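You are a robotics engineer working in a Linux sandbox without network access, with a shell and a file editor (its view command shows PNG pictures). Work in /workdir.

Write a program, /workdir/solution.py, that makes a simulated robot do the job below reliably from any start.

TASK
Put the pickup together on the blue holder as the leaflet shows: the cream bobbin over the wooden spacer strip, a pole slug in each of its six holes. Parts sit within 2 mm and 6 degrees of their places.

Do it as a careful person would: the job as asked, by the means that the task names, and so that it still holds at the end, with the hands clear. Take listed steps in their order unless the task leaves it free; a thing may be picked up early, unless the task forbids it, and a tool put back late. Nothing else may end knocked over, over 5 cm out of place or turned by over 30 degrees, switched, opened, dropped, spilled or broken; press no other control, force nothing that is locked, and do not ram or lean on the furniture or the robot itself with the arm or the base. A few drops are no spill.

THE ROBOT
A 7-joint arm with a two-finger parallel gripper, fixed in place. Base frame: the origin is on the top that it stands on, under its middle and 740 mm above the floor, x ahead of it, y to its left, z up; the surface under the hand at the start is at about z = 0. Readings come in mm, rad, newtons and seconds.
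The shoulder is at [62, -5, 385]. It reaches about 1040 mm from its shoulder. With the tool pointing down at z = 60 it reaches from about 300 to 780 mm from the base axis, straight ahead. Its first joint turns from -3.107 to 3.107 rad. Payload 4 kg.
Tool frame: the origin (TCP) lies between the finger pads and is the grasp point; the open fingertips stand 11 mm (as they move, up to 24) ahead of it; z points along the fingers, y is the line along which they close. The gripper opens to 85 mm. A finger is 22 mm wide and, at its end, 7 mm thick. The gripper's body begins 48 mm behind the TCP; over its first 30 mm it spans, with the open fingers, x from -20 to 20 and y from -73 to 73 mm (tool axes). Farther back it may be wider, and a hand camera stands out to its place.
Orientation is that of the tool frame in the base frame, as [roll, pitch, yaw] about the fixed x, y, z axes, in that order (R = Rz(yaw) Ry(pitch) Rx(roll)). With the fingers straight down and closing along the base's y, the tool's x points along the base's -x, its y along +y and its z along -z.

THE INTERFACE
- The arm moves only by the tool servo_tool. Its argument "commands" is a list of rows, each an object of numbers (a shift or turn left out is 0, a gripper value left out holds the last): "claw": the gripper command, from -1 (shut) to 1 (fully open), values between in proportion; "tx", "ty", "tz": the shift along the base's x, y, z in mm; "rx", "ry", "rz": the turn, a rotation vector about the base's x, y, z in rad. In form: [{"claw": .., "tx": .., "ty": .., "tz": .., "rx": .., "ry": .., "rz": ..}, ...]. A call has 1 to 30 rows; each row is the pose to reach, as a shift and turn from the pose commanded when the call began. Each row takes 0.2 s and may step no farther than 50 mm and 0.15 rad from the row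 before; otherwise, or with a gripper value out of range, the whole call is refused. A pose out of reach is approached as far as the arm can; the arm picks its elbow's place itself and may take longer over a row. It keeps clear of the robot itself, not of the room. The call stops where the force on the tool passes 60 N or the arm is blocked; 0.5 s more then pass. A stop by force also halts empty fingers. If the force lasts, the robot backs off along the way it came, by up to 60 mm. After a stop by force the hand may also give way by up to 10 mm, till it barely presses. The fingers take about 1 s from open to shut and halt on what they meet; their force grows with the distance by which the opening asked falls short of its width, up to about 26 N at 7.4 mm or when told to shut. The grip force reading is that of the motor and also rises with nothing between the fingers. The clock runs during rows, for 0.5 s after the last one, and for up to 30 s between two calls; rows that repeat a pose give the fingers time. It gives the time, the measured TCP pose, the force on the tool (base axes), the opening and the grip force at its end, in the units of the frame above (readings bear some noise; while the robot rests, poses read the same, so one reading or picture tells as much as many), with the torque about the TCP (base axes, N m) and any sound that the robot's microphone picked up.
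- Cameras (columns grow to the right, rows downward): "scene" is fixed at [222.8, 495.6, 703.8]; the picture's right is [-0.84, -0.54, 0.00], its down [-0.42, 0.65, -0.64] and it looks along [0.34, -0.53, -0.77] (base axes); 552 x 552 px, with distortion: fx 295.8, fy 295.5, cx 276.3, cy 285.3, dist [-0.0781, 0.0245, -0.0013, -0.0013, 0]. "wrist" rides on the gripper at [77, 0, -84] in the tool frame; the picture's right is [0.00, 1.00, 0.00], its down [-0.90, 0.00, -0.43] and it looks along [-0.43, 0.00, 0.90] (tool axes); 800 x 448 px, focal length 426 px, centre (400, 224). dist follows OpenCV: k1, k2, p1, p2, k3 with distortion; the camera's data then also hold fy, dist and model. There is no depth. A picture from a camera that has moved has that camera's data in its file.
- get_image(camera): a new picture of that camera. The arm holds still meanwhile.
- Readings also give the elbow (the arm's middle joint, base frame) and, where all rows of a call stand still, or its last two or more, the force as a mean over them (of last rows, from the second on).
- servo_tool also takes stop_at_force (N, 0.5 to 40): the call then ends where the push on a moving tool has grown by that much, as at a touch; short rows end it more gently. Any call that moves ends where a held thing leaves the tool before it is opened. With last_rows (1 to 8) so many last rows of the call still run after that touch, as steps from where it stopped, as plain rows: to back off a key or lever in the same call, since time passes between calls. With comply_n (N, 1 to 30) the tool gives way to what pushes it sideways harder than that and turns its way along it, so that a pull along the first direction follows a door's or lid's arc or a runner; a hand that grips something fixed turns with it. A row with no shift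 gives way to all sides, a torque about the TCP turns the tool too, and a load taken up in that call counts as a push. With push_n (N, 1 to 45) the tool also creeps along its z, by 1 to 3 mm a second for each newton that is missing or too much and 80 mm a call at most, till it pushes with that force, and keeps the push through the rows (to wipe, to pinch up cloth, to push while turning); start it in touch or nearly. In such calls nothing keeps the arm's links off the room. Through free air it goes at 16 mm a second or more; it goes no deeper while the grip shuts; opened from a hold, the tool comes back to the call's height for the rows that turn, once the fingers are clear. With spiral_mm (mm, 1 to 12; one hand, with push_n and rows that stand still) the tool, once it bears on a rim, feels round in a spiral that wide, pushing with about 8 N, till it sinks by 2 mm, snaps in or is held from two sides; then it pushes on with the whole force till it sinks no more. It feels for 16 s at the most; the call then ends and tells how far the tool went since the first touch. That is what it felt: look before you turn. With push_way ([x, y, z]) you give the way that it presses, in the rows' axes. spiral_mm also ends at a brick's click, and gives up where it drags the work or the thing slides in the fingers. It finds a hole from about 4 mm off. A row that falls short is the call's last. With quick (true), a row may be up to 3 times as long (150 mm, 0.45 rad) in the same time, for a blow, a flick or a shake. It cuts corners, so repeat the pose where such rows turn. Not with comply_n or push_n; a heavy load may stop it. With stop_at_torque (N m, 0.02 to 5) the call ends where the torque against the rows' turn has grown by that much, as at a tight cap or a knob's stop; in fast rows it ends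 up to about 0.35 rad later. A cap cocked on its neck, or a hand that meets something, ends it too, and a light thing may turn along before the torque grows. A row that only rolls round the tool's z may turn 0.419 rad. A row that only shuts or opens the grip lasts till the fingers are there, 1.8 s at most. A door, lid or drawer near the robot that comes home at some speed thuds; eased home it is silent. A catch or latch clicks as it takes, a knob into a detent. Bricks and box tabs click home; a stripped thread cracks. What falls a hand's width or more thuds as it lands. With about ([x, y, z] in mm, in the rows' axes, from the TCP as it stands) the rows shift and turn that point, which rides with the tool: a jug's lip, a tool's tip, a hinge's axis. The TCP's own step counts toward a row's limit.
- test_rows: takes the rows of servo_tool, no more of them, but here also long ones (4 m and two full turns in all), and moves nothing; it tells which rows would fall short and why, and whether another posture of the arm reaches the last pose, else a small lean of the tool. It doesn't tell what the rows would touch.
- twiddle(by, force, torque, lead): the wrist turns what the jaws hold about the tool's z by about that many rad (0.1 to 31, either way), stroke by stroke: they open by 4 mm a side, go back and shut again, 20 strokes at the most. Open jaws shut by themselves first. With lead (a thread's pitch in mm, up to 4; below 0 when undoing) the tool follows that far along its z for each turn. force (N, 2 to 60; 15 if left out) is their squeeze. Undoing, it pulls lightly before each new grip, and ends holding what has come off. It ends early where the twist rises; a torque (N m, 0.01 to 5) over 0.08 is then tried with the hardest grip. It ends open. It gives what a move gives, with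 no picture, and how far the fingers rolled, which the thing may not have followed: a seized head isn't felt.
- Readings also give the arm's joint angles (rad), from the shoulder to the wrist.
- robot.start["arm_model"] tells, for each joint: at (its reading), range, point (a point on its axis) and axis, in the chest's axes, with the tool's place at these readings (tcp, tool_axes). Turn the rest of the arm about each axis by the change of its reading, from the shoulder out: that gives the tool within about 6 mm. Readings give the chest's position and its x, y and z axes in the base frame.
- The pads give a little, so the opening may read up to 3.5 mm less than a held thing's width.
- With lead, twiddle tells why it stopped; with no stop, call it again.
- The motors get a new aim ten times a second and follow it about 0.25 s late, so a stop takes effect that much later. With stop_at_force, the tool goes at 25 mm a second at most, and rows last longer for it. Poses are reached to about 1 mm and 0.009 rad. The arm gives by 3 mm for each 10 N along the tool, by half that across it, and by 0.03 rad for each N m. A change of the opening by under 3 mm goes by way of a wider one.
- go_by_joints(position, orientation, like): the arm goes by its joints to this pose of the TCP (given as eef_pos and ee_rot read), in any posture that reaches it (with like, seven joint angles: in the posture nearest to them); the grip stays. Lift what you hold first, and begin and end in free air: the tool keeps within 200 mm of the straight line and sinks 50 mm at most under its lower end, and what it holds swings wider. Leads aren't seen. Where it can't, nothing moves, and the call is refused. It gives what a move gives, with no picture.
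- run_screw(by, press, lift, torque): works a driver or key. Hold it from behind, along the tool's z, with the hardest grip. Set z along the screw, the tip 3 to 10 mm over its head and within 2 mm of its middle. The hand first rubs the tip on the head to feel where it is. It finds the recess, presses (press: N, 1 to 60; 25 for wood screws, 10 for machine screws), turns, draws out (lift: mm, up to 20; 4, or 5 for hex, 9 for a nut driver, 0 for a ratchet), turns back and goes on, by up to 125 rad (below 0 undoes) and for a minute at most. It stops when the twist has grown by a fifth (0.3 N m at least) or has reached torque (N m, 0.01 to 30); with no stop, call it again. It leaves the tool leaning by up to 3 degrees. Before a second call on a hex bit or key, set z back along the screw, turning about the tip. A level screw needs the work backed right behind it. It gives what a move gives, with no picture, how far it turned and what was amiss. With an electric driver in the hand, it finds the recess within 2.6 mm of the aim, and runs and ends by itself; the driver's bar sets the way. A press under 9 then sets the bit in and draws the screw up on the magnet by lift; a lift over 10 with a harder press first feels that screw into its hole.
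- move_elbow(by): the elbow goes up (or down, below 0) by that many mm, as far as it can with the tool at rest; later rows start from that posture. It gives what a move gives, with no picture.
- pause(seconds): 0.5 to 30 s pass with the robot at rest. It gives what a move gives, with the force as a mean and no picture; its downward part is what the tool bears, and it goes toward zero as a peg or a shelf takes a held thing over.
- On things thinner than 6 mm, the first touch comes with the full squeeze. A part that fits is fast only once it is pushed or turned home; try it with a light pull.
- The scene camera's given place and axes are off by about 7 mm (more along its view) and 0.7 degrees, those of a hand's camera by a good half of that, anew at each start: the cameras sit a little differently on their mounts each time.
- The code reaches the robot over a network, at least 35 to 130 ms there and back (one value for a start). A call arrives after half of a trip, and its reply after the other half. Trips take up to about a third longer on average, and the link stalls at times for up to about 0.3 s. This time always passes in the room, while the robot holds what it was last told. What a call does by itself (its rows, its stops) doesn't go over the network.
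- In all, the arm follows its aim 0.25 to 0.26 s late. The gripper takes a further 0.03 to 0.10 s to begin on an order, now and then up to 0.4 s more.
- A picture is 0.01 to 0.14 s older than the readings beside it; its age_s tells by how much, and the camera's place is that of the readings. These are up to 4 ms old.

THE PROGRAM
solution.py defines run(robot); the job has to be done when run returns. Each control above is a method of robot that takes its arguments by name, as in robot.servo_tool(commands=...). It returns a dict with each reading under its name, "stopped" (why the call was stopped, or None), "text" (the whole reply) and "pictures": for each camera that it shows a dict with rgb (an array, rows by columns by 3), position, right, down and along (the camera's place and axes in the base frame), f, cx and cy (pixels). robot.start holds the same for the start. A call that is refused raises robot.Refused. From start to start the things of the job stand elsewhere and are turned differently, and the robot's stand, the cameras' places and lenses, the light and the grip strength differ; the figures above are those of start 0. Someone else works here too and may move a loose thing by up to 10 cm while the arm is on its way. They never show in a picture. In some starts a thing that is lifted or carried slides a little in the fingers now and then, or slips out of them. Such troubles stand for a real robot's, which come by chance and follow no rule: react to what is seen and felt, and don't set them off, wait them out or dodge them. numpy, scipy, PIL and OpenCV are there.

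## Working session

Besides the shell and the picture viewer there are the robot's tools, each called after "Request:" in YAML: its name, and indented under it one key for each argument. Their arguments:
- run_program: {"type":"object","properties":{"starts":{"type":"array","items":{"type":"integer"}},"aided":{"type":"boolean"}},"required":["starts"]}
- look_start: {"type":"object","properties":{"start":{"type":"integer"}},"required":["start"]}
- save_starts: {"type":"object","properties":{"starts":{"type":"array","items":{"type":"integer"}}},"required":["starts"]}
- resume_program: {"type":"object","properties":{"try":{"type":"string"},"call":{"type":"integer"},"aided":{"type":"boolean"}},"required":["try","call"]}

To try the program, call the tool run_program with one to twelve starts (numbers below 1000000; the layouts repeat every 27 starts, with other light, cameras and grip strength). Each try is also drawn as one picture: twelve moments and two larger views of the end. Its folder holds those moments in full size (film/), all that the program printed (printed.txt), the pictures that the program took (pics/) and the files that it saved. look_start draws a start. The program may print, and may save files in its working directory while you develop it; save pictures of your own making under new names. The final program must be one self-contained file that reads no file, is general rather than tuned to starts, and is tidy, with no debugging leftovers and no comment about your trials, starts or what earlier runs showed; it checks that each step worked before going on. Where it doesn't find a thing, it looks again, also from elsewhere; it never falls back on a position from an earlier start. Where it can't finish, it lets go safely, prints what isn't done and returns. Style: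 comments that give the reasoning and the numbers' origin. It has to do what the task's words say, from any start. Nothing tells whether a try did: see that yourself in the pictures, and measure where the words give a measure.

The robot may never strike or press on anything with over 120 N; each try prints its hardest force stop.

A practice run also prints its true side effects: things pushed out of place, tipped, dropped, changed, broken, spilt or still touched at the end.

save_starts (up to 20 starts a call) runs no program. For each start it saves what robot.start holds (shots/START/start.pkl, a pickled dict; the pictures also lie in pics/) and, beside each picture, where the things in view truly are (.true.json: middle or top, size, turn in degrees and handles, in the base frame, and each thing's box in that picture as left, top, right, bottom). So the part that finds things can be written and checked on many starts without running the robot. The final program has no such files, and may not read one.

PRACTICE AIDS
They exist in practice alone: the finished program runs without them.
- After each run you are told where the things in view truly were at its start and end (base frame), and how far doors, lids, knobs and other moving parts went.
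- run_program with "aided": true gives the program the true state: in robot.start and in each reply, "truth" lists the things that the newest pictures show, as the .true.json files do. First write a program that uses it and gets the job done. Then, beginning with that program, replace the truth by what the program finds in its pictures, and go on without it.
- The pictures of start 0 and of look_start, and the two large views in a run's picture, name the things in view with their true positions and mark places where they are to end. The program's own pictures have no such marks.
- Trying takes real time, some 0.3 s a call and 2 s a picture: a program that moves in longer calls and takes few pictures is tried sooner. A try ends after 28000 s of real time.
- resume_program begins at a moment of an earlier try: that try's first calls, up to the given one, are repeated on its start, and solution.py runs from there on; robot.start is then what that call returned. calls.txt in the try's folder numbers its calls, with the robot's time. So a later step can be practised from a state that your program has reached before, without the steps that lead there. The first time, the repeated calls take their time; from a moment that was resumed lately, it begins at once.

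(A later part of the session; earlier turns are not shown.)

```bash
cd /workdir && cat src/f_parts.py src/g_bench.py src/h_holder.py src/i_terrain.py
```

```text
# ---------------------------------------------------------------------------------------------
# The parts. All sizes were measured with the hand camera, by fitting these models to close
# pictures from several sides. Each part's origin is the middle of its underside, x its long way.
# ---------------------------------------------------------------------------------------------

BOARD_TOP = 8.7
HOLDER_TOP = 16.0
PIN_X, PIN_Y = 31.0, 9.6                  # the baseplate's four brass pins
PLATE_TOP = 10.0
HOLE_XS = 10.0 * (np.arange(6) - 2.5)     # a bobbin's poles
SLUG_RADIUS, SLUG_LENGTH = 2.4, 14.0


def holder_shape():
    # Its edges are bevelled, so that they show 0.3 mm inside the 112 x 60 mm block.
    shape = Shape(3.0).box((-55.7, 55.7), (-29.7, 29.7), (0, HOLDER_TOP), foot=0.5)
    for s in (1, -1):
        shape.peg(s * 41, 0, 1.9, (HOLDER_TOP, HOLDER_TOP + 5))
    return shape


def board_shape():
    """What is fixed round the holder, in its frame: board, brown rack and four wooden rests."""
    shape = Shape(6.0).box((-210, 210), (-90, 90), (-BOARD_TOP, 0), 0.3, 0)
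    shape.box((85, 195), (-73, 3), (0, 4))
    for x in (-163, -117):
        for y in (64, 22):
            shape.box((x - 3, x + 3), (y - 11, y + 11), (0, 8), 0.3, 0)
    return shape


def baseplate_shape():
    """The dark keeper bar lies on its -y side."""
    shape = Shape().box((-35.1, 35.1), (-18.9, 18.9), (PLATE_TOP - 1.5, PLATE_TOP))
    shape.box((-34.9, 34.9), (-12.7, -6.6), (PLATE_TOP, PLATE_TOP + 3.9))
    for s in (1, -1):
        shape.box((s * 35, s * 47.4), (-6.9, 6.9), (0, 1.9))
        shape.box((s * 33.5, s * 35), (-6.9, 6.9), (0, PLATE_TOP - 1.5), 0, 0)
        shape.ring(s * 41, 0, 1.9, 2.6)
        shape.box((s * 29, s * 32.5), (-4.9, 4.9), (PLATE_TOP, PLATE_TOP + 3), 0.6, 0.2)
        shape.peg(s * PIN_X, PIN_Y, 1.3, (PLATE_TOP, 21))
        shape.peg(s * PIN_X, -PIN_Y, 1.3, (PLATE_TOP + 3.9, 21))
    return shape


def spacer_shape():
    shape = Shape().box((-35, 35), (-3.1, 3.1), (0, 4))
    for s in (1, -1):
        shape.ring(s * PIN_X, 0, 4, 1.87).ring(s * PIN_X, 0, 0, 1.87, -1)
    return shape


def magnet_shape():
    """Its ends count threefold: a strip of shadow has the same long edges, but no such ends."""
    shape = Shape().box((-27.95, 27.95), (-6, 6), (0, 3.9))
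    shape.edges[np.abs(shape.edges[:, 0]) > 27.9, 12] = 3
    return shape


def bobbin_shape(screws):
    shape = Shape().stadium(26.65, 9.25, (11, 12)).stadium(26.65, 9.25, (0, 1), 0.5, 0.5)
    shape.stadium(26.65, 8.6, (1, 11), 0, 0, wall=1)
    for z, face in ((12, 1), (0, -1)):
        for x in (PIN_X, -PIN_X):
            shape.ring(x, 0, z, 1.75, face, 0.4 if screws else 1)
        for x in HOLE_XS:
            if not screws:
                shape.ring(x, 0, z, 2.6, face)
            elif face > 0:
                shape.ring(x, 0, 13.4, 2.6).peg(x, 0, 2.4, (12, 13.3), wall=0)
    return shape


def slug_shape():
    shape = Shape(1.2).peg(0, 0, SLUG_RADIUS, (0.3, SLUG_LENGTH - 0.4))
    shape.ring(0, 0, SLUG_LENGTH - 0.3, 2.3, 1, height=SLUG_LENGTH)
    return shape.ring(0, 0, 0.3, 2.3, -1, height=SLUG_LENGTH)


class Kind:
    """What there is to know about a sort of part.

    tints: ranges of the colours it shows, as they differ from the wood's (see tints()).
    turns: the turns after which it is the same part. entry: how high over its seat it first can
    catch on something. drop: from how high it may be let go, being guided the rest of the way.
    least: the likeness (see likeness()) that close pictures give it, and not its look-alikes.
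    """

    def __init__(self, name, shape, size, tints, turns, entry, drop, least):
        self.name, self.shape, self.size, self.tints = name, shape, np.array(size), tints
        self.turns = [pose(self.middle - R @ self.middle, R) for R in turns]
        self.entry, self.drop, self.least = entry, drop, least

    @property
    def middle(self):
        return self.size[2] / 2 * UP


GREY = ((-0.3, -0.05), (-0.5, -0.09), (-1.2, 1))
PALE = ((-0.3, -0.01), (-0.5, -0.15), (-0.6, 1))        # a small grey spot, blurred with wood
DARK = ((-0.3, -0.03), (-0.5, -0.2), (-3, -0.5))
SLATE = ((-0.21, -0.06), (-0.38, -0.2), (-3, -0.1))     # even in glare, the holder is bluer
SHEEN = ((-0.21, 0.05), (-0.38, -0.01), (-3, -0.62))    # a dark face that mirrors the wood
MIRROR = ((-0.1, 0.01), (-0.1, 0.05), (-1, -0.6))       # leaning sheet metal shows the wood, darker
CREAM = ((-0.3, -0.06), (-0.5, -0.07), (0, 1))          # bright light bleaches it to white
DULL = ((-0.1, -0.04), (-0.1, 0.02), (-0.5, 0))         # cream that faces away from the lamp
RED_WOOD = ((0.3, 0.52), (-0.08, 0.15), (-1.1, -0.2))
GREEN = ((-0.75, -0.45), (-0.1, 0.1), (-3, 1))
COPPER = ((0.3, 1.2), (0.1, 1), (-2, 0.2))
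END_FOR_END = [np.eye(3), rot_z(np.pi)]
ANY_WAY = END_FOR_END + [rot_x(np.pi), rot_y(np.pi)]

HOLDER, BOARD = holder_shape(), board_shape()
BASEPLATE = Kind("baseplate", baseplate_shape(), (76, 38, 10), [GREY, MIRROR], [np.eye(3)],
                 6, 3, 0.26)
SPACER = Kind("spacer strip", spacer_shape(), (70, 6.2, 4), [RED_WOOD], ANY_WAY, 12, 6, 0.33)
MAGNET = Kind("magnet", magnet_shape(), (56, 12, 3.9), [SLATE, SHEEN], ANY_WAY, 4, 4.4, 0.42)
BLACK = Kind("black bobbin", bobbin_shape(True), (70, 18.5, 12), [DARK, COPPER], END_FOR_END,
             8, 4, 0.28)
WHITE = Kind("cream bobbin", bobbin_shape(False), (70, 18.5, 12), [CREAM, DULL, COPPER], ANY_WAY,
             12, 6.5, 0.33)
SLUG = Kind("pole slug", slug_shape(), (4.8, 4.8, SLUG_LENGTH), [GREY, PALE],
            [np.eye(3), rot_x(np.pi)], 12, 8.5, 0.21)
HOLDER_KIND = Kind("holder", HOLDER, (112, 60, HOLDER_TOP), [], END_FOR_END, 0, 0, 0)


# ---------------------------------------------------------------------------------------------
# The workplace, and moves that keep clear of it.
# ---------------------------------------------------------------------------------------------

# Spheres round the hand and the wrist, outlined from the scene camera: tool's x, y, z, radius.
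BODY = np.array([(0, 50, -50, 26), (0, -50, -50, 26), (81, 0, -97, 28), (0, 0, -110, 45),
                 (-50, 0, -105, 28), (56, 30, -150, 25), (56, -30, -150, 25), (0, 0, -180, 48),
                 (0, 0, -260, 50), (0, 0, -320, 55)], float)
STAND = Shape().box((-125, 125), (-115, 230), (0, 105))   # the plate that the arm stands on
# The leaflet leans back by 150 mm over its height. Before its foot is seen, it may be anywhere
# off the board's left end.
EASEL = Shape().prism([(-3, 0), (165, 0), (165, 270), (140, 270)], -450, 2)
ANY_EASEL = Shape().box((-720, -225), (-125, 125), (-10, 262))
BACK = Shape().box((-900, 900), (520, 1500), (-10, 1500))   # two more easels, and the wall
CRUISE = 62.0   # over the tallest things about: the guitar (45 mm), the finished pickup (53 mm)
HIGH = 310.0    # over the easels, which are 265 mm tall


class Views:
    """The tool's turns and the places in the picture from which a view is chosen."""

    turns = np.repeat([0, 0.3, -0.3, 0.7, -0.7, 1.2, -1.2, 1.8, -1.8, 2.5, -2.5, np.pi], 33)
    tilts = np.tile([(0, 0)] + [(size * np.cos(k * np.pi / 4), size * np.sin(k * np.pi / 4))
                                for size in (0.12, 0.25, 0.38, 0.52) for k in range(8)], (12, 1))
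    axes = np.array([tool_turn(turn, tilt) for turn, tilt in zip(turns, tilts)])
    # Pixels from the middle; the upper part of the picture is the one the fingers leave free.
    pixels = np.array([(u, v) for u in range(-210, 211, 70) for v in (-100, -40, 20)])


class Bench:
    """What is known of the workplace, and the ways to move and look about in it."""

    def __init__(self, robot):
        self.hand = Hand(robot)
        self.holder = None
        self.tall = [(STAND, np.eye(4))]

    def fingertips(self, T, width=None):
        width = self.hand.width if width is None else width
        return apply(T, [(x, s * (width / 2 + 7), tip_ahead(width)) for x in (-11, 11)
                         for s in (1, -1)])

    def lowest(self, T):
        return min(self.fingertips(T)[:, 2].min(), (apply(T, BODY[:, :3])[:, 2] - BODY[:, 3]).min())

    def room(self, T, width=None):
        """The gap between the hand at T and the tall things."""
        points = np.vstack([apply(T, BODY[:, :3]), self.fingertips(T, width)])
        radii = np.r_[BODY[:, 3], np.full(4, 6)]
        return min((shape.distance(apply(inv(place), points)) - radii).min()
                   for shape, place in self.tall)

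    def route(self, T, floor, laps):
        """The rows of the shortest way to T that crosses over the floor height, or None."""
        here = self.hand.pose
        least = min(12, self.room(here) - 1, self.room(T) - 1)
        detours = [[]]
        if self.holder is not None:
            over = apply(self.holder, [40, 40, 130])
            detours += [[pose(over, end[:3, :3]) for end in (here, T)]]
        for height in (floor, floor + 60, HIGH):
            for detour in detours:
                stops = [shifted(stop, max(0, height - self.lowest(stop)) * UP)
                         for stop in (here, *detour, T)]
                stops, poses = [here, *stops, T], []
                for k, (A, B) in enumerate(zip(stops, stops[1:])):
                    turning = k == len(stops) // 2 - 1
                    if np.abs(A - B).max() > 0.01 or turning and laps:
                        poses += way(A, B, laps=laps * turning)
                if all(self.room(P) >= least and reachable(P, 1) for P in poses):
                    return poses
        return None

    def travel(self, T, floor=CRUISE):
        """Goes to T through free air, turning the way round that the last joint allows."""
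        hand, limit = self.hand, np.pi + 0.2   # the elbow makes up for a little
        for attempt in range(4):
            spin = hand.spin_at(T)
            poses = self.route(T, floor, -int(np.sign(spin)) * (abs(spin) > limit))
            if poses is None:
                raise Setback("there is no free way")
            if not poses or hand.follow(poses):
                return
            if hand.stopped:
                raise Setback(hand.stopped)
            if abs(hand.joints[6]) > 3 and limit > 3:
                limit = 3
            elif attempt < 2:
                self.untwist()
        raise Setback("the arm can't get there")

    def untwist(self):
        """The wrist swings wide as it flips back, so that this is done high over the holder."""
        place = self.hand.pose[:3, 3] if self.holder is None else self.holder[:3, 3]
        T = pose([*place[:2], HIGH + 50], tool_turn(yaw_and_tilt(self.hand.pose)[0]))
        poses = self.route(T, CRUISE, 0)
        if poses is not None and (not poses or self.hand.follow(poses)):
            self.hand.untwist()

    def look_at(self, point, far, sight, yaw=None, pixel=None, floor=CRUISE):
        """Takes a picture of a point, as nearly as may be along the wanted line of sight.

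        yaw and pixel: the tool's yaw and the point's place in the picture, where they matter.
        """
        hand = self.hand
        firm = yaw is not None
        axes = rot_z(yaw if firm else yaw_and_tilt(hand.pose)[0]) @ Views.axes
        rays = unit(np.c_[Views.pixels, np.full(len(Views.pixels), 426)])
        sights = np.einsum("aij,bj->abi", axes, rays @ CAMERA[:3, :3].T)
        aside = np.linalg.norm(Views.pixels - (pixel or (0, -40)), axis=1)
        cost = (3 * np.arccos(np.clip(sights @ unit(sight), -1, 1))
                + (np.abs(Views.turns) * (0.6 if firm else 0.25)
                   + 1.2 * np.linalg.norm(Views.tilts, axis=1))[:, None]
                + aside / (60 if pixel else 700))
        farther = np.array([0, 25, 60, 110])
        cost = cost[..., None] + farther / 90
        tried = 0
        for index in np.argsort(cost, axis=None)[:4000]:
            a, b, c = np.unravel_index(index, cost.shape)
            T = pose(point - sights[a, b] * (far + farther[c]) - axes[a] @ CAMERA[:3, 3], axes[a])
            if (abs(spin_of(T)) < 2.7 and self.lowest(T) > floor - 8 and reachable(T)
                    and self.room(T) > 15):
                try:
                    self.travel(T, min(floor, self.lowest(T)))
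                    return hand.look()
                except Setback:
                    tried += 1
                    if tried == 3:
                        break
        return None

    def yaw_for(self, point, spin):
        """The tool's yaw over a point, for an angle of the last joint."""
        return spin + np.arctan2(point[1], point[0] - SHOULDER[0]) - np.pi


def slanted(direction, angle):
    """A line of sight that leans from straight down toward a compass direction."""
    return np.array([np.sin(angle) * np.cos(direction), np.sin(angle) * np.sin(direction),
                     -np.cos(angle)])


# ---------------------------------------------------------------------------------------------
# Finding the holder, and calibrating the hand camera on it.
# ---------------------------------------------------------------------------------------------

def blobs(mask, least):
    """The pixels (column, row) of each connected patch of a mask that has at least so many."""
    labels, _ = ndimage.label(mask)
    for label, box in enumerate(ndimage.find_objects(labels), 1):
        rows, columns = np.nonzero(labels[box] == label)
        if len(rows) >= least:
            yield np.c_[columns + box[1].start, rows + box[0].start]


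def on_level(eye, rays, z):
    """Where rays from an eye meet the height z."""
    return eye + rays * ((z - eye[2]) / np.minimum(rays[..., 2:], -0.05))


def bluish(rgb, glare=False):
    """Blue paint; unlike the teal guitar, it has less green than blue. Glare bleaches it to grey,
    while wood keeps under 0.8 of blue to its red."""
    red, green, blue = np.moveaxis(cv2.blur(rgb.astype(np.float32), (3, 3)) + 5, 2, 0)
    if glare:
        return (blue > 0.92 * red) & (blue > 0.96 * green)
    return (blue > 1.12 * red) & (blue > 1.04 * green)


def frame_of(points):
    """Middle, length, width and direction of the least rectangle round points, from above."""
    middle, (a, b), angle = cv2.minAreaRect(points[:, :2].astype(np.float32))
    return np.array(middle), max(a, b), min(a, b), np.radians(angle + 90 * (b > a))


def blue_places(picture):
    """Where the scene camera shows blue on the bench, the likeliest for the holder first."""
    axes = np.array([picture["right"], picture["down"], picture["along"]], float)
    places = []
    for pixels in (*blobs(bluish(picture["rgb"]), 60), *blobs(bluish(picture["rgb"], True), 60)):
        local = np.c_[(pixels - [picture["cx"], picture["cy"]]) / picture["f"],
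                      np.ones(len(pixels))]
        points = on_level(np.array(picture["position"], float), unit(local @ axes), 20)
        middle, length, width, _ = frame_of(points)
        new = all(np.linalg.norm(middle - place[:2]) > 60 for _, place in places)
        ahead = middle[0] > 200 and np.linalg.norm(middle) < 750
        if new and ahead and 60 < length < 150 and 35 < width < 95:
            places.append((abs(length - 112) + abs(width - 60), np.r_[middle, 20]))
    return [place for _, place in sorted(places, key=lambda p: p[0])]


def holder_in(view):
    """The holder's pose if a picture shows it, with the brown rack on its +x side."""
    eye, best = view.camera[:3, 3], (0.3, None)
    for pixels in (*blobs(bluish(view.rgb), 600), *blobs(bluish(view.rgb, True), 600)):
        middle, length, width, angle = frame_of(on_level(eye, view.rays(pixels), 20))
        if not (95 < length < 140 and 50 < width < 90):
            continue
        for turn in (angle, angle + np.pi):
            T = fit(HOLDER, pose([*middle, BOARD_TOP], rot_z(turn)), [view], (10, 8, 6, 4, 3, 2),
                    spread=[20, 20, 3, 0.005, 0.005, 0.2])
            rack, _ = view.project(apply(T, [(x, y, 4) for x in (95, 120, 160, 185)
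                                             for y in (-65, -35, -5)]))
            board, _ = view.project(apply(T, [(-x, -y, 0) for x in (75, 95, 140, 185)
                                              for y in (-40, 0, 45)]))
            if min(view.inside(rack).sum(), view.inside(board).sum()) < 4:
                continue
            rack, board = (np.median(sample(view.image, p[view.inside(p)]), 0)
                           for p in (rack, board))
            # The rack is brown: much darker than the board, and unlike the fingers not grey.
            if rack[1] < 0.75 * board[1] and rack[0] > 1.1 * rack[2]:
                best = max(best, (match(HOLDER, T, [view]), T), key=lambda b: b[0])
    return best[1]


def find_holder(bench, scene):
    """Looks from high up at whatever is blue, and round the place where the hand began.

    The walls aren't known yet, so that the hand goes nowhere else. Turning the camera over a
    place shows all within 400 mm of it.
    """
    hand = bench.hand
    places = blue_places(scene)[:2] + [hand.pose[:3, 3] * [1, 1, 0]]
    for spins in ((1.5, 0.3), (-0.9, -2.1, 2.4)):
        for place in places:
            for spin in spins:
                yaw = bench.yaw_for(place, spin * np.sign(hand.robot.start["joint angles"][6]))
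                view = bench.look_at(place, 440, slanted(yaw, 0.15), yaw, (0, -40), HIGH)
                T = holder_in(view) if view else None
                if T is not None:
                    return pose([*T[:2, 3], BOARD_TOP], rot_z(heading(T)))
    raise Setback("the blue holder was not found")


def calibrate_on_holder(bench, views, reaches):
    # The holder stands level, and its height is known from the touch.
    bench.holder = calibrate(bench.hand, HOLDER, bench.holder, views, reaches,
                             [20, 20, 0.02, 1e-4, 1e-4, 0.1])


def measure_holder(bench):
    """Pictures from all round, near and far, tell the mount's error; a touch tells the height."""
    hand, side = bench.hand, np.sign(bench.hand.joints[6])
    top, views = apply(bench.holder, [0, 0, HOLDER_TOP]), []
    for spin, far, slant, pixel in ((2.3, 300, 0.1, (-210, -100)), (1.4, 185, 0.0, (140, -40)),
                                    (0.5, 200, 0.6, (-140, -40)), (-0.5, 300, 0.1, (210, -100)),
                                    (-1.4, 185, 0.0, (-140, -40)), (-2.3, 190, 0.55, (70, -40))):
        yaw = bench.yaw_for(top, side * spin)
        views += filter(None, [bench.look_at(top, far, slanted(yaw, slant), yaw, pixel)])
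    calibrate_on_holder(bench, views, (24, 20, 16, 12, 8, 6, 4, 3, 2, 2))
    hand.grip(0)
    yaw = min((heading(bench.holder) + k * np.pi / 2 for k in range(4)),
              key=lambda y: abs(wrap(y - bench.yaw_for(top, -side * 1.7))))
    bench.travel(pose(apply(bench.holder, [0, 0, HOLDER_TOP + tip_ahead(0) + 8]), tool_turn(yaw)))
    if not hand.feel(-16 * UP):
        raise Setback("the holder's top was not felt")
    views.append(hand.look())
    bench.holder[2, 3] = hand.pose[2, 3] - tip_ahead(0) - HOLDER_TOP
    hand.go(shifted(hand.pose, 40 * UP))
    views.append(hand.look())
    hand.grip(OPEN)
    calibrate_on_holder(bench, views, (6, 4, 3, 2, 2, 1.5, 1.5))
    return views


def survey(bench, wide=False, aside=0):
    """Pictures of the board and a hand's width round it, each place from several sides.

    aside (0, 1 or 2) gives other standpoints, and with them other glare and other shadows.
    """
    side, views = np.sign(bench.hand.joints[6]), []
    lanes = ((145, 1.7, 1), (35, 0, -1), (-75, -1.7, 1))
    xs = (-205, -110, -15, 80, 175, 270)
    if wide:
        lanes = ((240, 1.7, 1), (135, 0.6, -1), (30, -0.6, 1), (-75, -1.7, -1))
        xs = (-250, -160, -65, 30, 125, 220, 320)
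    for y, spin, sense in lanes:
        for x in xs[::sense]:
            point = apply(bench.holder, [x + 30 * aside, y, 0])
            yaw = bench.yaw_for(point, side * (spin + (0, 0.6, -0.6)[aside]))
            views.append(bench.look_at(point, 245 - 20 * aside, slanted(yaw, 0.15), yaw, (0, -40)))
    return [view for view in views if view]


def look_round(bench, place, radius):
    """Pictures of a place and of what is within a radius of it and a little more."""
    start = yaw_and_tilt(bench.hand.pose)[0]
    views = [bench.look_at(place + rot_z(start + k * np.pi / 3) @ [radius, 0, 0], 240,
                           slanted(start, 0.15)) for k in range(6)]
    return [view for view in views if view]


# ---------------------------------------------------------------------------------------------
# A height map of the bench, in the holder's frame, for the fingers to find their way down.
# ---------------------------------------------------------------------------------------------

FRONT_EDGE = -134.0   # of the bench, in the holder's y; beyond it the pictures show the floor


def tints(image):
    """Red over green, green over blue, and green, as logarithms: shade leaves the first two."""
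    red, green, blue = np.moveaxis(np.log(image + 0.03), -1, 0)
    return np.stack([red - green, green - blue, green], -1)


def within(values, low, high, soft):
    """1 between low and high, falling to 0 at soft beyond them."""
    return np.clip(1 + np.minimum(values - low, high - values) / soft, 0, 1)


def gather(views, image_of, points):
    """Sums images of the views at points; gives the sums and how many views show each point."""
    total, seen = np.zeros((2, *points.shape[:-1]), np.float32)
    for view in views:
        pixels, shown = view.shows(points)
        if shown.any():
            total[shown] += sample(image_of(view), pixels[shown])
            seen += shown
    return total, seen


class Terrain:
    """Knows the board by its model, and other things by where no bare bench is to be seen."""

    CORNER, SIZE = np.array([-340, -200]), (520, 760)   # cells of 1 mm: rows along y, columns x
    LEVELS = np.array([1.5, 4, 7, 10, 14, 18, 23, 30, 38, 46])

    def __init__(self, holder, views):
        self.holder = holder
        self.ground, self.clutter = np.zeros((2, *self.SIZE), np.float32)
        rows, columns = np.mgrid[:self.SIZE[0]:2, :self.SIZE[1]:2]
        self.grid = apply(holder, np.dstack([columns, rows, 0 * rows]) + [*self.CORNER, 0])
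        self.build_ground([])
        self.on_bench = rows + self.CORNER[1] > FRONT_EDGE
        # Most of the board is bare, so that the median there is the tint of wood in this light.
        board = apply(holder, [(x, y, 0) for x in range(-200, 80, 10) for y in range(-85, 90, 10)])
        seen = [(view, view.project(board)[0]) for view in views]
        colours = np.vstack([sample(view.image, pixels[view.inside(pixels)])
                             for view, pixels in seen])
        self.wood = np.median(tints(colours), 0)
        # In very bright light the wood's red is cut off at the camera's limit, but not in shade.
        warm = colours[(colours[:, 2] < 0.9 * colours[:, 1]) & (colours[:, 0] > 0.3)]
        shaded = warm[warm[:, 0] <= max(0.93, np.percentile(warm[:, 0], 10))]
        self.cut_off = np.median(tints(shaded), 0) - np.median(tints(warm), 0)
        self.cut_off[2] = 0
        self.carve(views, holder[:3, 3], 600)

    def build_ground(self, parts):
        """The ground is what is fixed: bench, board, holder and the parts seated on it."""
        self.ground[:] = 0
        for solid in [(BOARD, self.holder), (HOLDER, self.holder)] + [
                part.solid for part in parts if part.seated]:
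            self.stamp(self.ground, *solid)
        self.grid[..., 2] = self.ground[::2, ::2]

    def gap_under(self, shape, T):
        """How far a level thing's underside is over the ground that would bear it."""
        points = apply(T, shape.skin)
        points = points[points[:, 2] < points[:, 2].min() + 0.5]
        return points[:, 2].min() - np.percentile(self.read(self.ground, points), 90)

    def cells(self, points):
        return apply(inv(self.holder), points)[..., :2] - self.CORNER

    def read(self, heights, points):
        return sample(heights, self.cells(points))

    def on_pickup(self, point):
        return self.read(self.ground, point) > BOARD_TOP + HOLDER_TOP + 6

    def outline(self, points, grow=0.0):
        """The cells under the convex hull of points."""
        mask = np.zeros(self.SIZE, np.uint8)
        hull = cv2.convexHull(np.round(16 * self.cells(points)).astype(np.int32))
        cv2.fillConvexPoly(mask, hull, 1, shift=4)
        if grow:
            cv2.polylines(mask, [hull], True, 1, int(2 * grow), shift=4)
        return mask > 0

    def stamp(self, heights, shape, T):
        for corners in shape.prisms:
            corners = apply(T, corners)
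            under = self.outline(corners)
            heights[under] = np.maximum(heights[under], corners[:, 2].max())

    def beside_wood(self, colours):
        """Tints as they differ from the wood's; darker colours are compared with shaded wood."""
        return tints(colours) - self.wood - within(colours[..., :1], 0, 0.85, 0.1) * self.cut_off

    def tinted(self, view):
        return self.beside_wood(cv2.GaussianBlur(view.image, (0, 0), 0.8))

    def over_bench(self, view, columns=None, rows=None):
        """False for the pixels (of all, if none are given) that look past the bench's edge."""
        edge = apply(self.holder, [(x, FRONT_EDGE + 1, -BOARD_TOP) for x in (100, 0)])
        normal = np.cross(*(edge - view.eye)) @ view.camera[:3, :3]
        if columns is None:
            rows, columns = np.ogrid[:view.size[1], :view.size[0]]
        return (normal[0] * (columns - view.centre[0]) + normal[1] * (rows - view.centre[1])
                + normal[2] * view.f > 0)

    def around(self, T, parts):
        """The things that may hide something at T."""
        return [(BOARD, self.holder), (HOLDER, self.holder)] + [
            part.solid for part in parts if np.linalg.norm(part.middle - T[:3, 3]) < 90]

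    def bare(self, view):
        """For each pixel, from 0 to 1, how surely it shows wood, the flat mailer or the floor."""
        if view.bare is None:
            red, yellow, light = np.moveaxis(self.tinted(view), 2, 0)
            # Where the red channel is near its limit, it tells too little red.
            red = np.where(view.image[..., 0] > 0.9, np.maximum(red, 0), red)
            wood = (within(red, -0.04, 0.1, 0.03) * within(yellow, -0.06, 0.16, 0.04)
                    * within(light, -0.9, 1, 0.2))
            mailer = within(red, -0.7, -0.48, 0.06) * within(yellow, -0.06, 0.05, 0.03)
            view.bare = np.max([wood, mailer, ~self.over_bench(view)], 0).astype(np.float32)
        return view.bare

    def carve(self, views, middle, radius):
        """A point in the air is free if some picture shows bare ground behind it.

        A thing stands on the ground, so that its height is that of the lowest free point.
        """
        # The rack and the holder are not of wood, and only parts lie on them.
        todo = ((np.linalg.norm(self.grid[..., :2] - middle[:2], axis=2) < radius)
                & (self.grid[..., 2] < self.holder[2, 3] + 1) & self.on_bench)
        heights = np.full(todo.shape, np.nan, np.float32)
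        for level in self.LEVELS:
            air = self.grid[todo] + level * UP
            free, seen = gather(views, self.bare, air)
            free = free > np.minimum(1.2, 0.35 * seen)
            if level == self.LEVELS[0]:
                heights[todo] = np.where(free, 0, np.where(seen >= 2, air[:, 2], np.nan))
                todo[todo] = ~free & (seen >= 2)
            else:
                heights[todo] = air[:, 2]
                todo[todo] = ~free
        heights = np.where(np.isnan(heights), self.clutter[::2, ::2], heights)
        # Shiny things mirror the wood here and there, which leaves holes in them.
        self.clutter = ndimage.grey_closing(heights, 3).repeat(2, 0).repeat(2, 1)

    def clear(self, part):
        """Forgets what was seen where a part lay."""
        self.clutter[self.outline(apply(part.pose, part.kind.shape.skin), 2.5)] = 0

    def easel(self):
        """The leaflet's easel as a shape and its pose, from its white foot; None if not seen."""
        # It reaches in from the map's left, before the guitar. Parts that touch it are narrower
        # than the opening, and its print leaves holes.
        labels, _ = ndimage.label(ndimage.binary_opening(self.clutter[:300, :135] > 0,
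                                                         np.ones((41, 21))))
        rows, columns = np.nonzero(np.isin(labels, labels[:, 15]) & (labels > 0))
        if len(rows) < 2000:
            return None
        corner = self.CORNER + [columns.max(), rows.min()]
        return EASEL, self.holder @ pose([*corner, -BOARD_TOP], np.roll(np.eye(3), 1, 0))
```

```bash
cd /workdir && cat src/j_search.py
```

```text
# ---------------------------------------------------------------------------------------------
# Finding parts: their colour tells where to try, their edges in several pictures decide.
# ---------------------------------------------------------------------------------------------

class Part:
    def __init__(self, kind, T, score):
        self.kind, self.pose, self.score = kind, T, score
        self.placed = False    # let go over its seat
        self.seated = False    # and seen to be in it
        self.home = T          # once it is seated: where it would be if nothing had any play
        self.troubles = 0      # tries since it was last in the fingers
        self.drawn = 0 * UP    # the shift by which it was last drawn along

    @property
    def middle(self):
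        return apply(self.pose, self.kind.middle)

    @property
    def lies(self):
        """Whether it is a slug that has fallen over."""
        return self.kind is SLUG and abs(self.pose[2, 2]) < 0.7

    @property
    def tilt(self):
        """How far it is from the right way up."""
        return min(lean(self.pose @ turn) for turn in self.kind.turns)

    @property
    def solid(self):
        return self.kind.shape, self.pose


def suits(colours, tinted):
    """For each tint, from 0 to 1, how well it suits one of the colours."""
    return np.max([np.prod([within(tinted[..., k], *ranges[k], soft)
                            for k, soft in enumerate((0.03, 0.04, 0.15))], 0)
                   for ranges in colours], 0)


def coloured(terrain, kind, view):
    return suits(kind.tints, terrain.tinted(view)) * terrain.over_bench(view)


def tints_at(terrain, view, points, others):
    """The picture's tints at points, less the wood's; nan where they aren't to be seen."""
    flat = points.reshape(-1, 3)
    pixels, shown = view.shows(flat)
    for shape, place in others:
        shown[shown] = ~shape.hides(apply(inv(place), flat[shown]), apply(inv(place), view.eye))
    tinted = terrain.beside_wood(sample(view.image, pixels))
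    # The floor is grey too; it counts as wood.
    tinted *= terrain.over_bench(view, *pixels.T)[:, None]
    return np.where(shown[:, None], tinted, np.nan).reshape(points.shape)


def mean_seen(votes, least, otherwise=0.0):
    """The mean of the votes that aren't nan, made up to at least so many with another value."""
    count = np.isfinite(votes).sum()
    return (np.nansum(votes) + otherwise * max(least - count, 0)) / max(count, least)


def best_views(views, kind, T, count):
    """The views that show a part at T whole and near, from as many sides as may be."""
    middle, points, chosen = apply(T, kind.middle), apply(T, kind.shape.skin[::9]), []
    merits = {view: view.shows(points)[1].mean() ** 2 / np.linalg.norm(view.eye - middle)
              for view in views}
    while len(chosen) < count and max(merits.values(), default=0) > 0:
        chosen.append(max(merits, key=merits.get))
        del merits[chosen[-1]]
        for view in merits:
            apart = np.linalg.norm(unit(view.eye - middle) - unit(chosen[-1].eye - middle))
            merits[view] *= min(1, 0.5 + apart)
    return chosen


def peaks(score, count, apart, least):
    """Row and column of the highest peaks that are so many cells apart."""
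    score = score.copy()
    for _ in range(count):
        row, column = np.unravel_index(score.argmax(), score.shape)
        if score[row, column] < least:
            return
        yield row, column
        cv2.circle(score, (int(column), int(row)), apart, -1, -1)


def open_cells(terrain, parts, grow):
    """The cells of the bench that no known loose part covers."""
    free = terrain.on_bench.copy()
    for part in parts:
        if not part.seated:
            free &= ~terrain.outline(apply(part.pose, part.kind.shape.skin), grow)[::2, ::2]
    return free


def likely_poses(terrain, kind, views, parts):
    """Level poses in which a patch of the kind's colour has the kind's size, the best first."""
    length, width, height = kind.size
    # A long part rests on the highest ground under it.
    points = terrain.grid.copy()
    points[..., 2] = ndimage.maximum_filter(points[..., 2], 12) + height
    votes, seen = gather(views, lambda view: coloured(terrain, kind, view), points)
    votes = votes / np.maximum(seen, 1.5) * open_cells(terrain, parts, 1)
    y, x = np.mgrid[-50:51:2, -50:51:2]
    yaws, scores = np.arange(72) * np.pi / 36, []
    # The second half turn is for the part on its side.
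    for yaw in yaws:
        beyond = np.maximum(np.abs(x * np.cos(yaw) + y * np.sin(yaw)) - length / 2,
                            np.abs(y * np.cos(yaw) - x * np.sin(yaw))
                            - (width if yaw < 3.14 else height) / 2)
        inside, around = np.clip(0.5 - beyond / 2, 0, 1), (beyond > 2) & (beyond < 7)
        scores.append(cv2.filter2D(votes, -1, inside / inside.sum() - around / around.sum())
                      * (1 if yaw < 3.14 else 0.7))
    # The easel's foot is too wide for any part, but its print has many patches of their colours.
    wide = cv2.morphologyEx(terrain.clutter[::2, ::2], cv2.MORPH_OPEN, np.ones((31, 31))) > 0
    for row, column in peaks(np.max(scores, 0) * ~wide, 8, 14, 0.08):
        yaw = yaws[np.argmax([score[row, column] for score in scores])]
        yield pose(points[row, column] - height * UP, rot_z(heading(terrain.holder) + yaw))


def attitudes(terrain, kind, T):
    """Poses about a level one: as it is, then leaning on something, on its side or upside down."""
    middle = apply(T, kind.middle)
    for roll, pitch in ((0, 0), (0, 0.15), (0, -0.15), (0.45, 0), (-0.45, 0), (0.9, 0), (-0.9, 0),
                        (1.57, 0), (-1.57, 0), (3.14, 0)):
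        for yaw in (0, np.pi) if len(kind.turns) == 1 else (0,):
            R = T[:3, :3] @ rot_z(yaw) @ rot_y(pitch) @ rot_x(roll)
            start = pose(middle - R @ kind.middle, R)
            # By an edge, it isn't known yet whether the part lies on the upper or lower level.
            points = apply(start, kind.shape.skin)
            ground = terrain.read(terrain.ground, points)
            low, high = ground.min() - points[:, 2].min(), (ground - points[:, 2]).max()
            for rise in (low, high) if high - low > 3 else (high,):
                yield shifted(start, rise * UP)


def likeness(terrain, kind, T, views, others):
    """From 0 to 1, how well edges and colours bear out that a part of the kind is at T."""
    def colour(shares, along=0):
        points = apply(T, kind.middle + kind.size * np.array(shares) + [along, 0, 0])
        return np.array([suits(kind.tints, tints_at(terrain, view, points, others))
                         for view in views])

    inner = colour([(x, y, z) for x in np.linspace(-0.4, 0.4, 11) for y in (-0.3, 0.3)
                    for z in (0, 0.4)])
    edges = (match(kind.shape, T, views, others, 1.5 * kind.size[0])
             * within(sunk(kind.shape, T, others), -np.inf, 2.5, 3))
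    if kind is MAGNET and abs(T[2, 2]) > 0.9 and terrain.on_pickup(T[:3, 3]):
        # The empty slot has much the same edges, but mirrors the light from one side at least.
        return np.sqrt(edges) * min((mean_seen(votes, 1, 1) for votes in inner), default=0)
    # A longer thing or a shadow of the same colour goes on beyond the ends.
    beyond = kind.shape.skin[:, 0].max() + 7
    ends = [mean_seen(colour([(0, y, 0.4) for y in (-0.2, 0, 0.2)], s * beyond), 3, 0.5)
            for s in (1, -1)]
    return edges * min(1, 0.2 + mean_seen(inner, 44)) * (1 - 0.4 * max(ends))


def sunk(shape, T, others):
    """How deep a pose reaches into the bench, or into the others, of which the board is first."""
    skin = apply(T, shape.skin[::5])
    return max(others[0][1][2, 3] - BOARD_TOP - skin[:, 2].min(),
               *(-np.percentile(other.distance(apply(inv(place), skin)), 5)
                 for other, place in others))


def merit(shape, T, views, others):
    """The match, less for a pose in the bench, board or holder, which are known to 0.7 mm.

    The outline of a bar that leans on an edge fits a flatter pose inside that edge just as well.
    """
    return match(shape, T, views, others) - 0.15 * max(sunk(shape, T, others[:2]) - 0.7, 0)


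def best_fit(shape, starts, views, reaches, others, spread=None, judge=match):
    """Fits from each start; gives (score, pose) of each, the best first."""
    poses = [fit(shape, start, views, reaches, others, spread=spread) for start in starts]
    return sorted(((judge(shape, T, views, others), T) for T in poses), key=lambda f: -f[0])


def polish(shape, T, views, others):
    """A fit can catch on a neighbouring edge; starts a little aside get it out of that."""
    steps = np.diag([3, 2.5, 2.5, 0.2, 0.06, 0.06])
    score, T = best_fit(shape, [T], views, (4, 3, 2, 2, 1.5, 1.5), others, judge=merit)[0]
    for _ in range(3):
        starts = [nudge(T, sign * step) for step in steps for sign in (1, -1)]
        better, found = best_fit(shape, starts, views, (4, 3, 2, 1.5), others, judge=merit)[0]
        if better < score + 0.02:
            break
        score, T = best_fit(shape, [found], views, (1.5, 1.5), others, judge=merit)[0]
    return T


def fit_any_way(terrain, kind, T, views, others):
    """The best pose near T, however the part may lie. The right way up is the likeliest."""
    def rank(found):
        return found[0] - 0.08 * (Part(kind, found[1], 0).tilt > 1.2)

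    shape, tries = kind.shape, []
    for start in attitudes(terrain, kind, T):
        start = fit(shape, start, views[:3], (9, 7, 5), others,
                    spread=[10, 10, 2, 0.005, 0.005, 0.5])
        tries += best_fit(shape, [start], views[:3], (5, 3, 2), others, judge=merit)
        score, best = max(tries, key=rank)
        if len(tries) >= 4 and score > 0.62 and lean(best) < 0.15:
            break
    starts = [found for _, found in sorted(tries, key=rank)[-4:]]
    tries = sorted(best_fit(shape, starts, views, (4, 3, 2, 1.5), others, judge=merit), key=rank)
    if tries[-1][0] > 0.25:
        polished = [polish(shape, T, views[:4], others) for _, T in tries[-2:]]
        tries = [(merit(shape, T, views, others), T) for T in polished]
    return max(tries, key=rank)[1]


def find_part(terrain, kind, views, parts):
    """The best of the places where a long part may be, or None."""
    best = None
    for T in likely_poses(terrain, kind, views, parts):
        near = best_views(views, kind, T, 5)
        others = terrain.around(T, parts)
        T = fit_any_way(terrain, kind, T, near, others)
        part = Part(kind, T, likeness(terrain, kind, T, near, others))
        if part.score > (best.score if best else 0.3):
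            best = part
        if part.score > 0.55:
            break
    return best


def slug_poses(foot):
    """A slug over a point of the ground: standing, and lying in any of eight directions."""
    lying = [rot_z(k * np.pi / 8) @ rot_y(np.pi / 2) for k in range(8)]
    return [pose(foot)], [pose(foot + SLUG_RADIUS * UP - R @ SLUG.middle, R) for R in lying]


def slug_likeness(terrain, T, views, others):
    """A slug's sides mirror the ground, but the top of a standing one is a grey spot, and along
    a lying one runs a grey streak. Unlike other things' edges, these end on all four sides."""
    standing, middle = abs(T[2, 2]) > 0.7, apply(T, SLUG.middle)
    stations, lanes = np.meshgrid([-1, 0, 1], np.linspace(-1.6, 1.6, 5), indexing="ij")
    long, wide, end = (1, 0.5, 5) if standing else (5, 1, 10.5)
    zones = np.array([np.dstack([x + length * stations, y + wide * lanes]) for x, y, length in (
        (0, 0, long), (0, 6, long), (0, -6, long), (end, 0, 1), (-end, 0, 1))])
    votes = [np.zeros((7, 0))]
    for view in views:
        sight = unit(middle - view.eye)
        across = unit(np.cross(sight, T[:3, 0 if standing else 2]))
        if standing:
            points = middle + 7.2 * UP + zones @ [np.cross(across, sight), across]
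            points[0, ..., 2] = middle[2] + 7.2
        else:
            points = middle - SLUG_RADIUS * sight + zones @ [T[:3, 2], across]
        # Known parts that show beside it don't count: the sides' points are put behind those.
        for shape, place in others[2:]:
            behind = view.eye + 1.3 * (points[1:] - view.eye)
            covered = shape.hides(apply(inv(place), behind.reshape(-1, 3)),
                                  apply(inv(place), view.eye)).reshape(4, 3, 5)
            points[1:][covered] = behind[covered]
        tinted = tints_at(terrain, view, points, others)
        vote = np.fmax.reduce(suits(SLUG.tints, tinted), 2)
        if not standing:
            # Where there is no streak, most of it is a third darker than the wood on both sides.
            light = np.sort(tinted[..., 2])[..., 2]
            ground = np.fmin.reduce(light[1:3].mean(1))
            darker = within(light - ground, -1.5, -0.3, 0.2) * within(ground, -0.7, 1, 0.2)
            vote[[0, 3, 4]] = np.fmax(vote, 0.8 * darker)[[0, 3, 4]]
        votes.append(np.vstack([vote, np.fmax.reduce(suits([GREEN], tinted[1:3]), 2)]))
    spot, *sides, left, right = np.hstack(votes)
    # On the green mailer's rim there is a white tab of about a slug's length.
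    tab = abs(mean_seen(left, 1) - mean_seen(right, 1)) * (not standing)
    # One side may have a grey neighbour.
    sides = np.sort([mean_seen(side, 3, 0.3) for side in sides]) @ [0, 0, 0.65, 0.35]
    # The ends and screws of bigger things look much alike, but have no free air round them.
    ring = middle + [rot_z(k * np.pi / 8) @ [9, 0, 0] for k in range(16)]
    taken = terrain.read(terrain.clutter, ring) > terrain.read(terrain.ground, ring) + 6
    for shape, place in others:
        taken &= shape.distance(apply(inv(place), ring)) > 4
    return (match(SLUG.shape, T, views, others, 60) * max(mean_seen(spot, 6) - sides, 0)
            * max(1 - 1.5 * taken.mean(), 0.5) * (1 - 0.55 * tab))


def fit_slug(terrain, starts, views, others):
    """A slug either stands or lies on something level; only the mailer's 2 mm aren't known."""
    standing = abs(starts[0][2, 2]) > 0.7
    spread = [5, 5, 1, 0.002, 0.002, 0.002] if standing else [1, 5, 5, 0.5, 0.002, 0.002]
    _, T = best_fit(SLUG.shape, starts, views, (5, 4, 3, 2), others, spread)[0]
    # The ends of a lying one are too short to draw the fit to them from afar.
    poses = [fit(SLUG.shape, T @ pose(along * UP), views, (3, 2, 1.5, 1.5), others,
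                 spread=spread) for along in ((0,) if standing else (0, 3, -3, 6, -6))]
    return max((Part(SLUG, T, slug_likeness(terrain, T, views, others)) for T in poses),
               key=lambda part: part.score)


def find_slugs(terrain, views, parts):
    """All that look like slugs, the likeliest first. Their sides mirror what is about, but the
    top of a standing one is grey, and so is a streak along the back of a lying one."""
    grey = {view: coloured(terrain, SLUG, view) for view in views}
    odd = {view: np.maximum(grey[view], 0.6 - terrain.bare(view)) * terrain.over_bench(view)
           for view in views}
    # The print on the boxes has grey spots too, and so have the guitar's metal parts.
    tall = terrain.clutter[::2, ::2] > terrain.grid[..., 2] + 6
    free = open_cells(terrain, parts, 2) * (1 - cv2.blur(tall.astype(np.float32), (11, 11)))
    found = []
    for lying, (images, height) in enumerate(((grey, SLUG_LENGTH), (odd, 1.6 * SLUG_RADIUS))):
        votes, seen = gather(views, images.get, terrain.grid + height * UP)
        votes = votes / np.maximum(seen, 2)
        spot = cv2.GaussianBlur(votes, (0, 0), 0.8) - cv2.blur(votes, (9, 9))
        for row, column in peaks(spot * free, 50, 3, 0.05):
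            starts = slug_poses(terrain.grid[row, column])[lying]
            near = best_views(views, SLUG, starts[0], 5)
            found.append(fit_slug(terrain, starts, near, terrain.around(starts[0], parts)))
    slugs = []
    for part in sorted(found, key=lambda part: -part.score):
        if part.score > 0.15 and all(np.linalg.norm(part.middle - s.middle) > 7 for s in slugs):
            slugs.append(part)
    return slugs


def bedded(terrain, shape, T, views, others):
    """A level pose set down on the ground, if it is near it.

    The shadow at a part's foot hides its lowest edges, so that it seems up to 1 mm too high.
    """
    gap = terrain.gap_under(shape, T)
    if abs(gap) > 1.6:
        return T
    upright = np.abs(T[2, :3]) > 0.7
    return fit(shape, shifted(T, -gap * UP), views, (2, 1.5, 1.5), others,
               spread=np.r_[np.where(upright, 0.01, 2), np.where(upright, 0.1, 1e-4)])


def screws_seen(T, views):
    """Whether the black bobbin's screw heads are on the face where its pose T has them.

    Both faces have the same outline, but the heads are over twice as bright as the flange.
    """
    votes = 0
    for view in views:
        facing = unit(apply(inv(T), view.eye) - BLACK.middle)[2]
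        z = 12.7 if facing > 0 else -0.7
        heads, flange = (view.shows(apply(T, [(x, y, z) for x in HOLE_XS for y in ys]))
                         for ys in ((-1.2, 1.2), (-6.5, 6.5)))
        if abs(facing) > 0.25 and min(heads[1].sum(), flange[1].sum()) > 5:
            heads, flange = (np.median(sample(view.image, pixels[shown])) + 0.03
                             for pixels, shown in (heads, flange))
            votes += facing * np.clip(np.log(heads / flange) - 0.25, -0.25, 0.5)
    return votes >= 0


def refit_part(terrain, part, views, others):
    """A long part as close pictures show it near where it was thought to be."""
    kind, shape = part.kind, part.kind.shape
    score, T = best_fit(shape, [part.pose], views, (6, 4, 3, 2, 1.5, 1.5), others, judge=merit)[0]
    if score < 0.62:
        T = polish(shape, T, views, others)
    if match(shape, T, views, others) < 0.45 or sunk(shape, T, others[:2]) > 1.2:
        R = rot_z(heading(part.pose))
        any_way = fit_any_way(terrain, kind, pose(part.middle - kind.middle, R), views, others)
        T = max(T, any_way, key=lambda found: merit(shape, found, views, others))
    if kind is BASEPLATE:
        # Only the keeper bar tells its ends apart.
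        turned = polish(shape, T @ pose(turn=rot_z(np.pi)), views, others)
        T = max(T, turned, key=lambda found: match(shape, found, views, others))
    if kind is BLACK and not screws_seen(T, views):
        T = fit(shape, T @ WHITE.turns[2], views, (4, 3, 2, 1.5, 1.5), others)
    # Shadows make a thin part seem to lean a little. Lying level is the likelier, if it fits.
    face = np.abs(T[2, :3]).argmax()
    R = swing(T[:3, face] * np.sign(T[2, face]), UP) @ T[:3, :3]
    spread = np.r_[5, 5, 5, np.where(np.arange(3) == face, 0.5, 1e-4)]
    score, level = best_fit(shape, [pose(apply(T, kind.middle) - R @ kind.middle, R)], views,
                            (3, 2, 1.5, 1.5), others, spread, merit)[0]
    found = Part(kind, T, likeness(terrain, kind, T, views, others))
    if score > merit(shape, T, views, others) - 0.05:
        found.pose = bedded(terrain, shape, level, views, others)
    return found


def refit_slug(terrain, part, views, others):
    """A slug as close pictures show it near where it was thought to be."""
    T = part.pose @ SLUG.turns[int(part.pose[2, 2] < -0.7)]
    if part.placed:
        # In its hole it shows hardly more than its top. If it stuck halfway, its sides show.
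        spread = [2, 2, 1, 0.002, 0.002, 0.002]
        score, high = best_fit(SLUG.shape, [pose(T[:3, 3] + rise * UP) for rise in (3, 6, 9, 12)],
                               views, (4, 3, 2, 1.5, 1.5), others, spread)[0]
        print(f"  stuck? {score:.2f}", (high - T)[:3, 3].round(1), filled(views, T))  # DEV
        if score > 0.5 and high[2, 3] > T[2, 3] + 2.5:
            return Part(SLUG, high, score)
        return Part(SLUG, T, float(filled(views, T)))
    if T[2, 2] > 0.7:
        gap = terrain.gap_under(SLUG.shape, T)
        starts = [pose(T[:3, 3] - drop * UP) for drop in ((gap,) if abs(gap) < 4 else (0, gap))]
    else:
        starts = [pose(part.middle - R @ SLUG.middle, R) for R in
                  [rot_z(np.arctan2(T[1, 2], T[0, 2]) + turn) @ rot_y(np.pi / 2)
                   for turn in (0, 0.3, -0.3)]]
    found = fit_slug(terrain, starts, views, others)
    found.pose = bedded(terrain, SLUG.shape, found.pose, views, others)
    return found


def filled(views, T):
    """Whether there is a slug in the cream bobbin's hole at T.

    An empty hole has at most 0.3 of the flange's brightness, a slug's top at least 0.5.
    """
    top = apply(T, [(x, y, SLUG_LENGTH) for x in (-0.8, 0.8) for y in (-0.8, 0.8)])
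    flange = apply(T, [(x, y, 12) for x in (-3, 0, 3) for y in (-6, 6)])
    ratios = [sample(view.image, view.project(top)[0]).mean()
              / np.median(sample(view.image, view.project(flange)[0]))
              for view in views if view.shows(top)[1].all()]
    return len(ratios) > 0 and np.median(ratios) > 0.42
```

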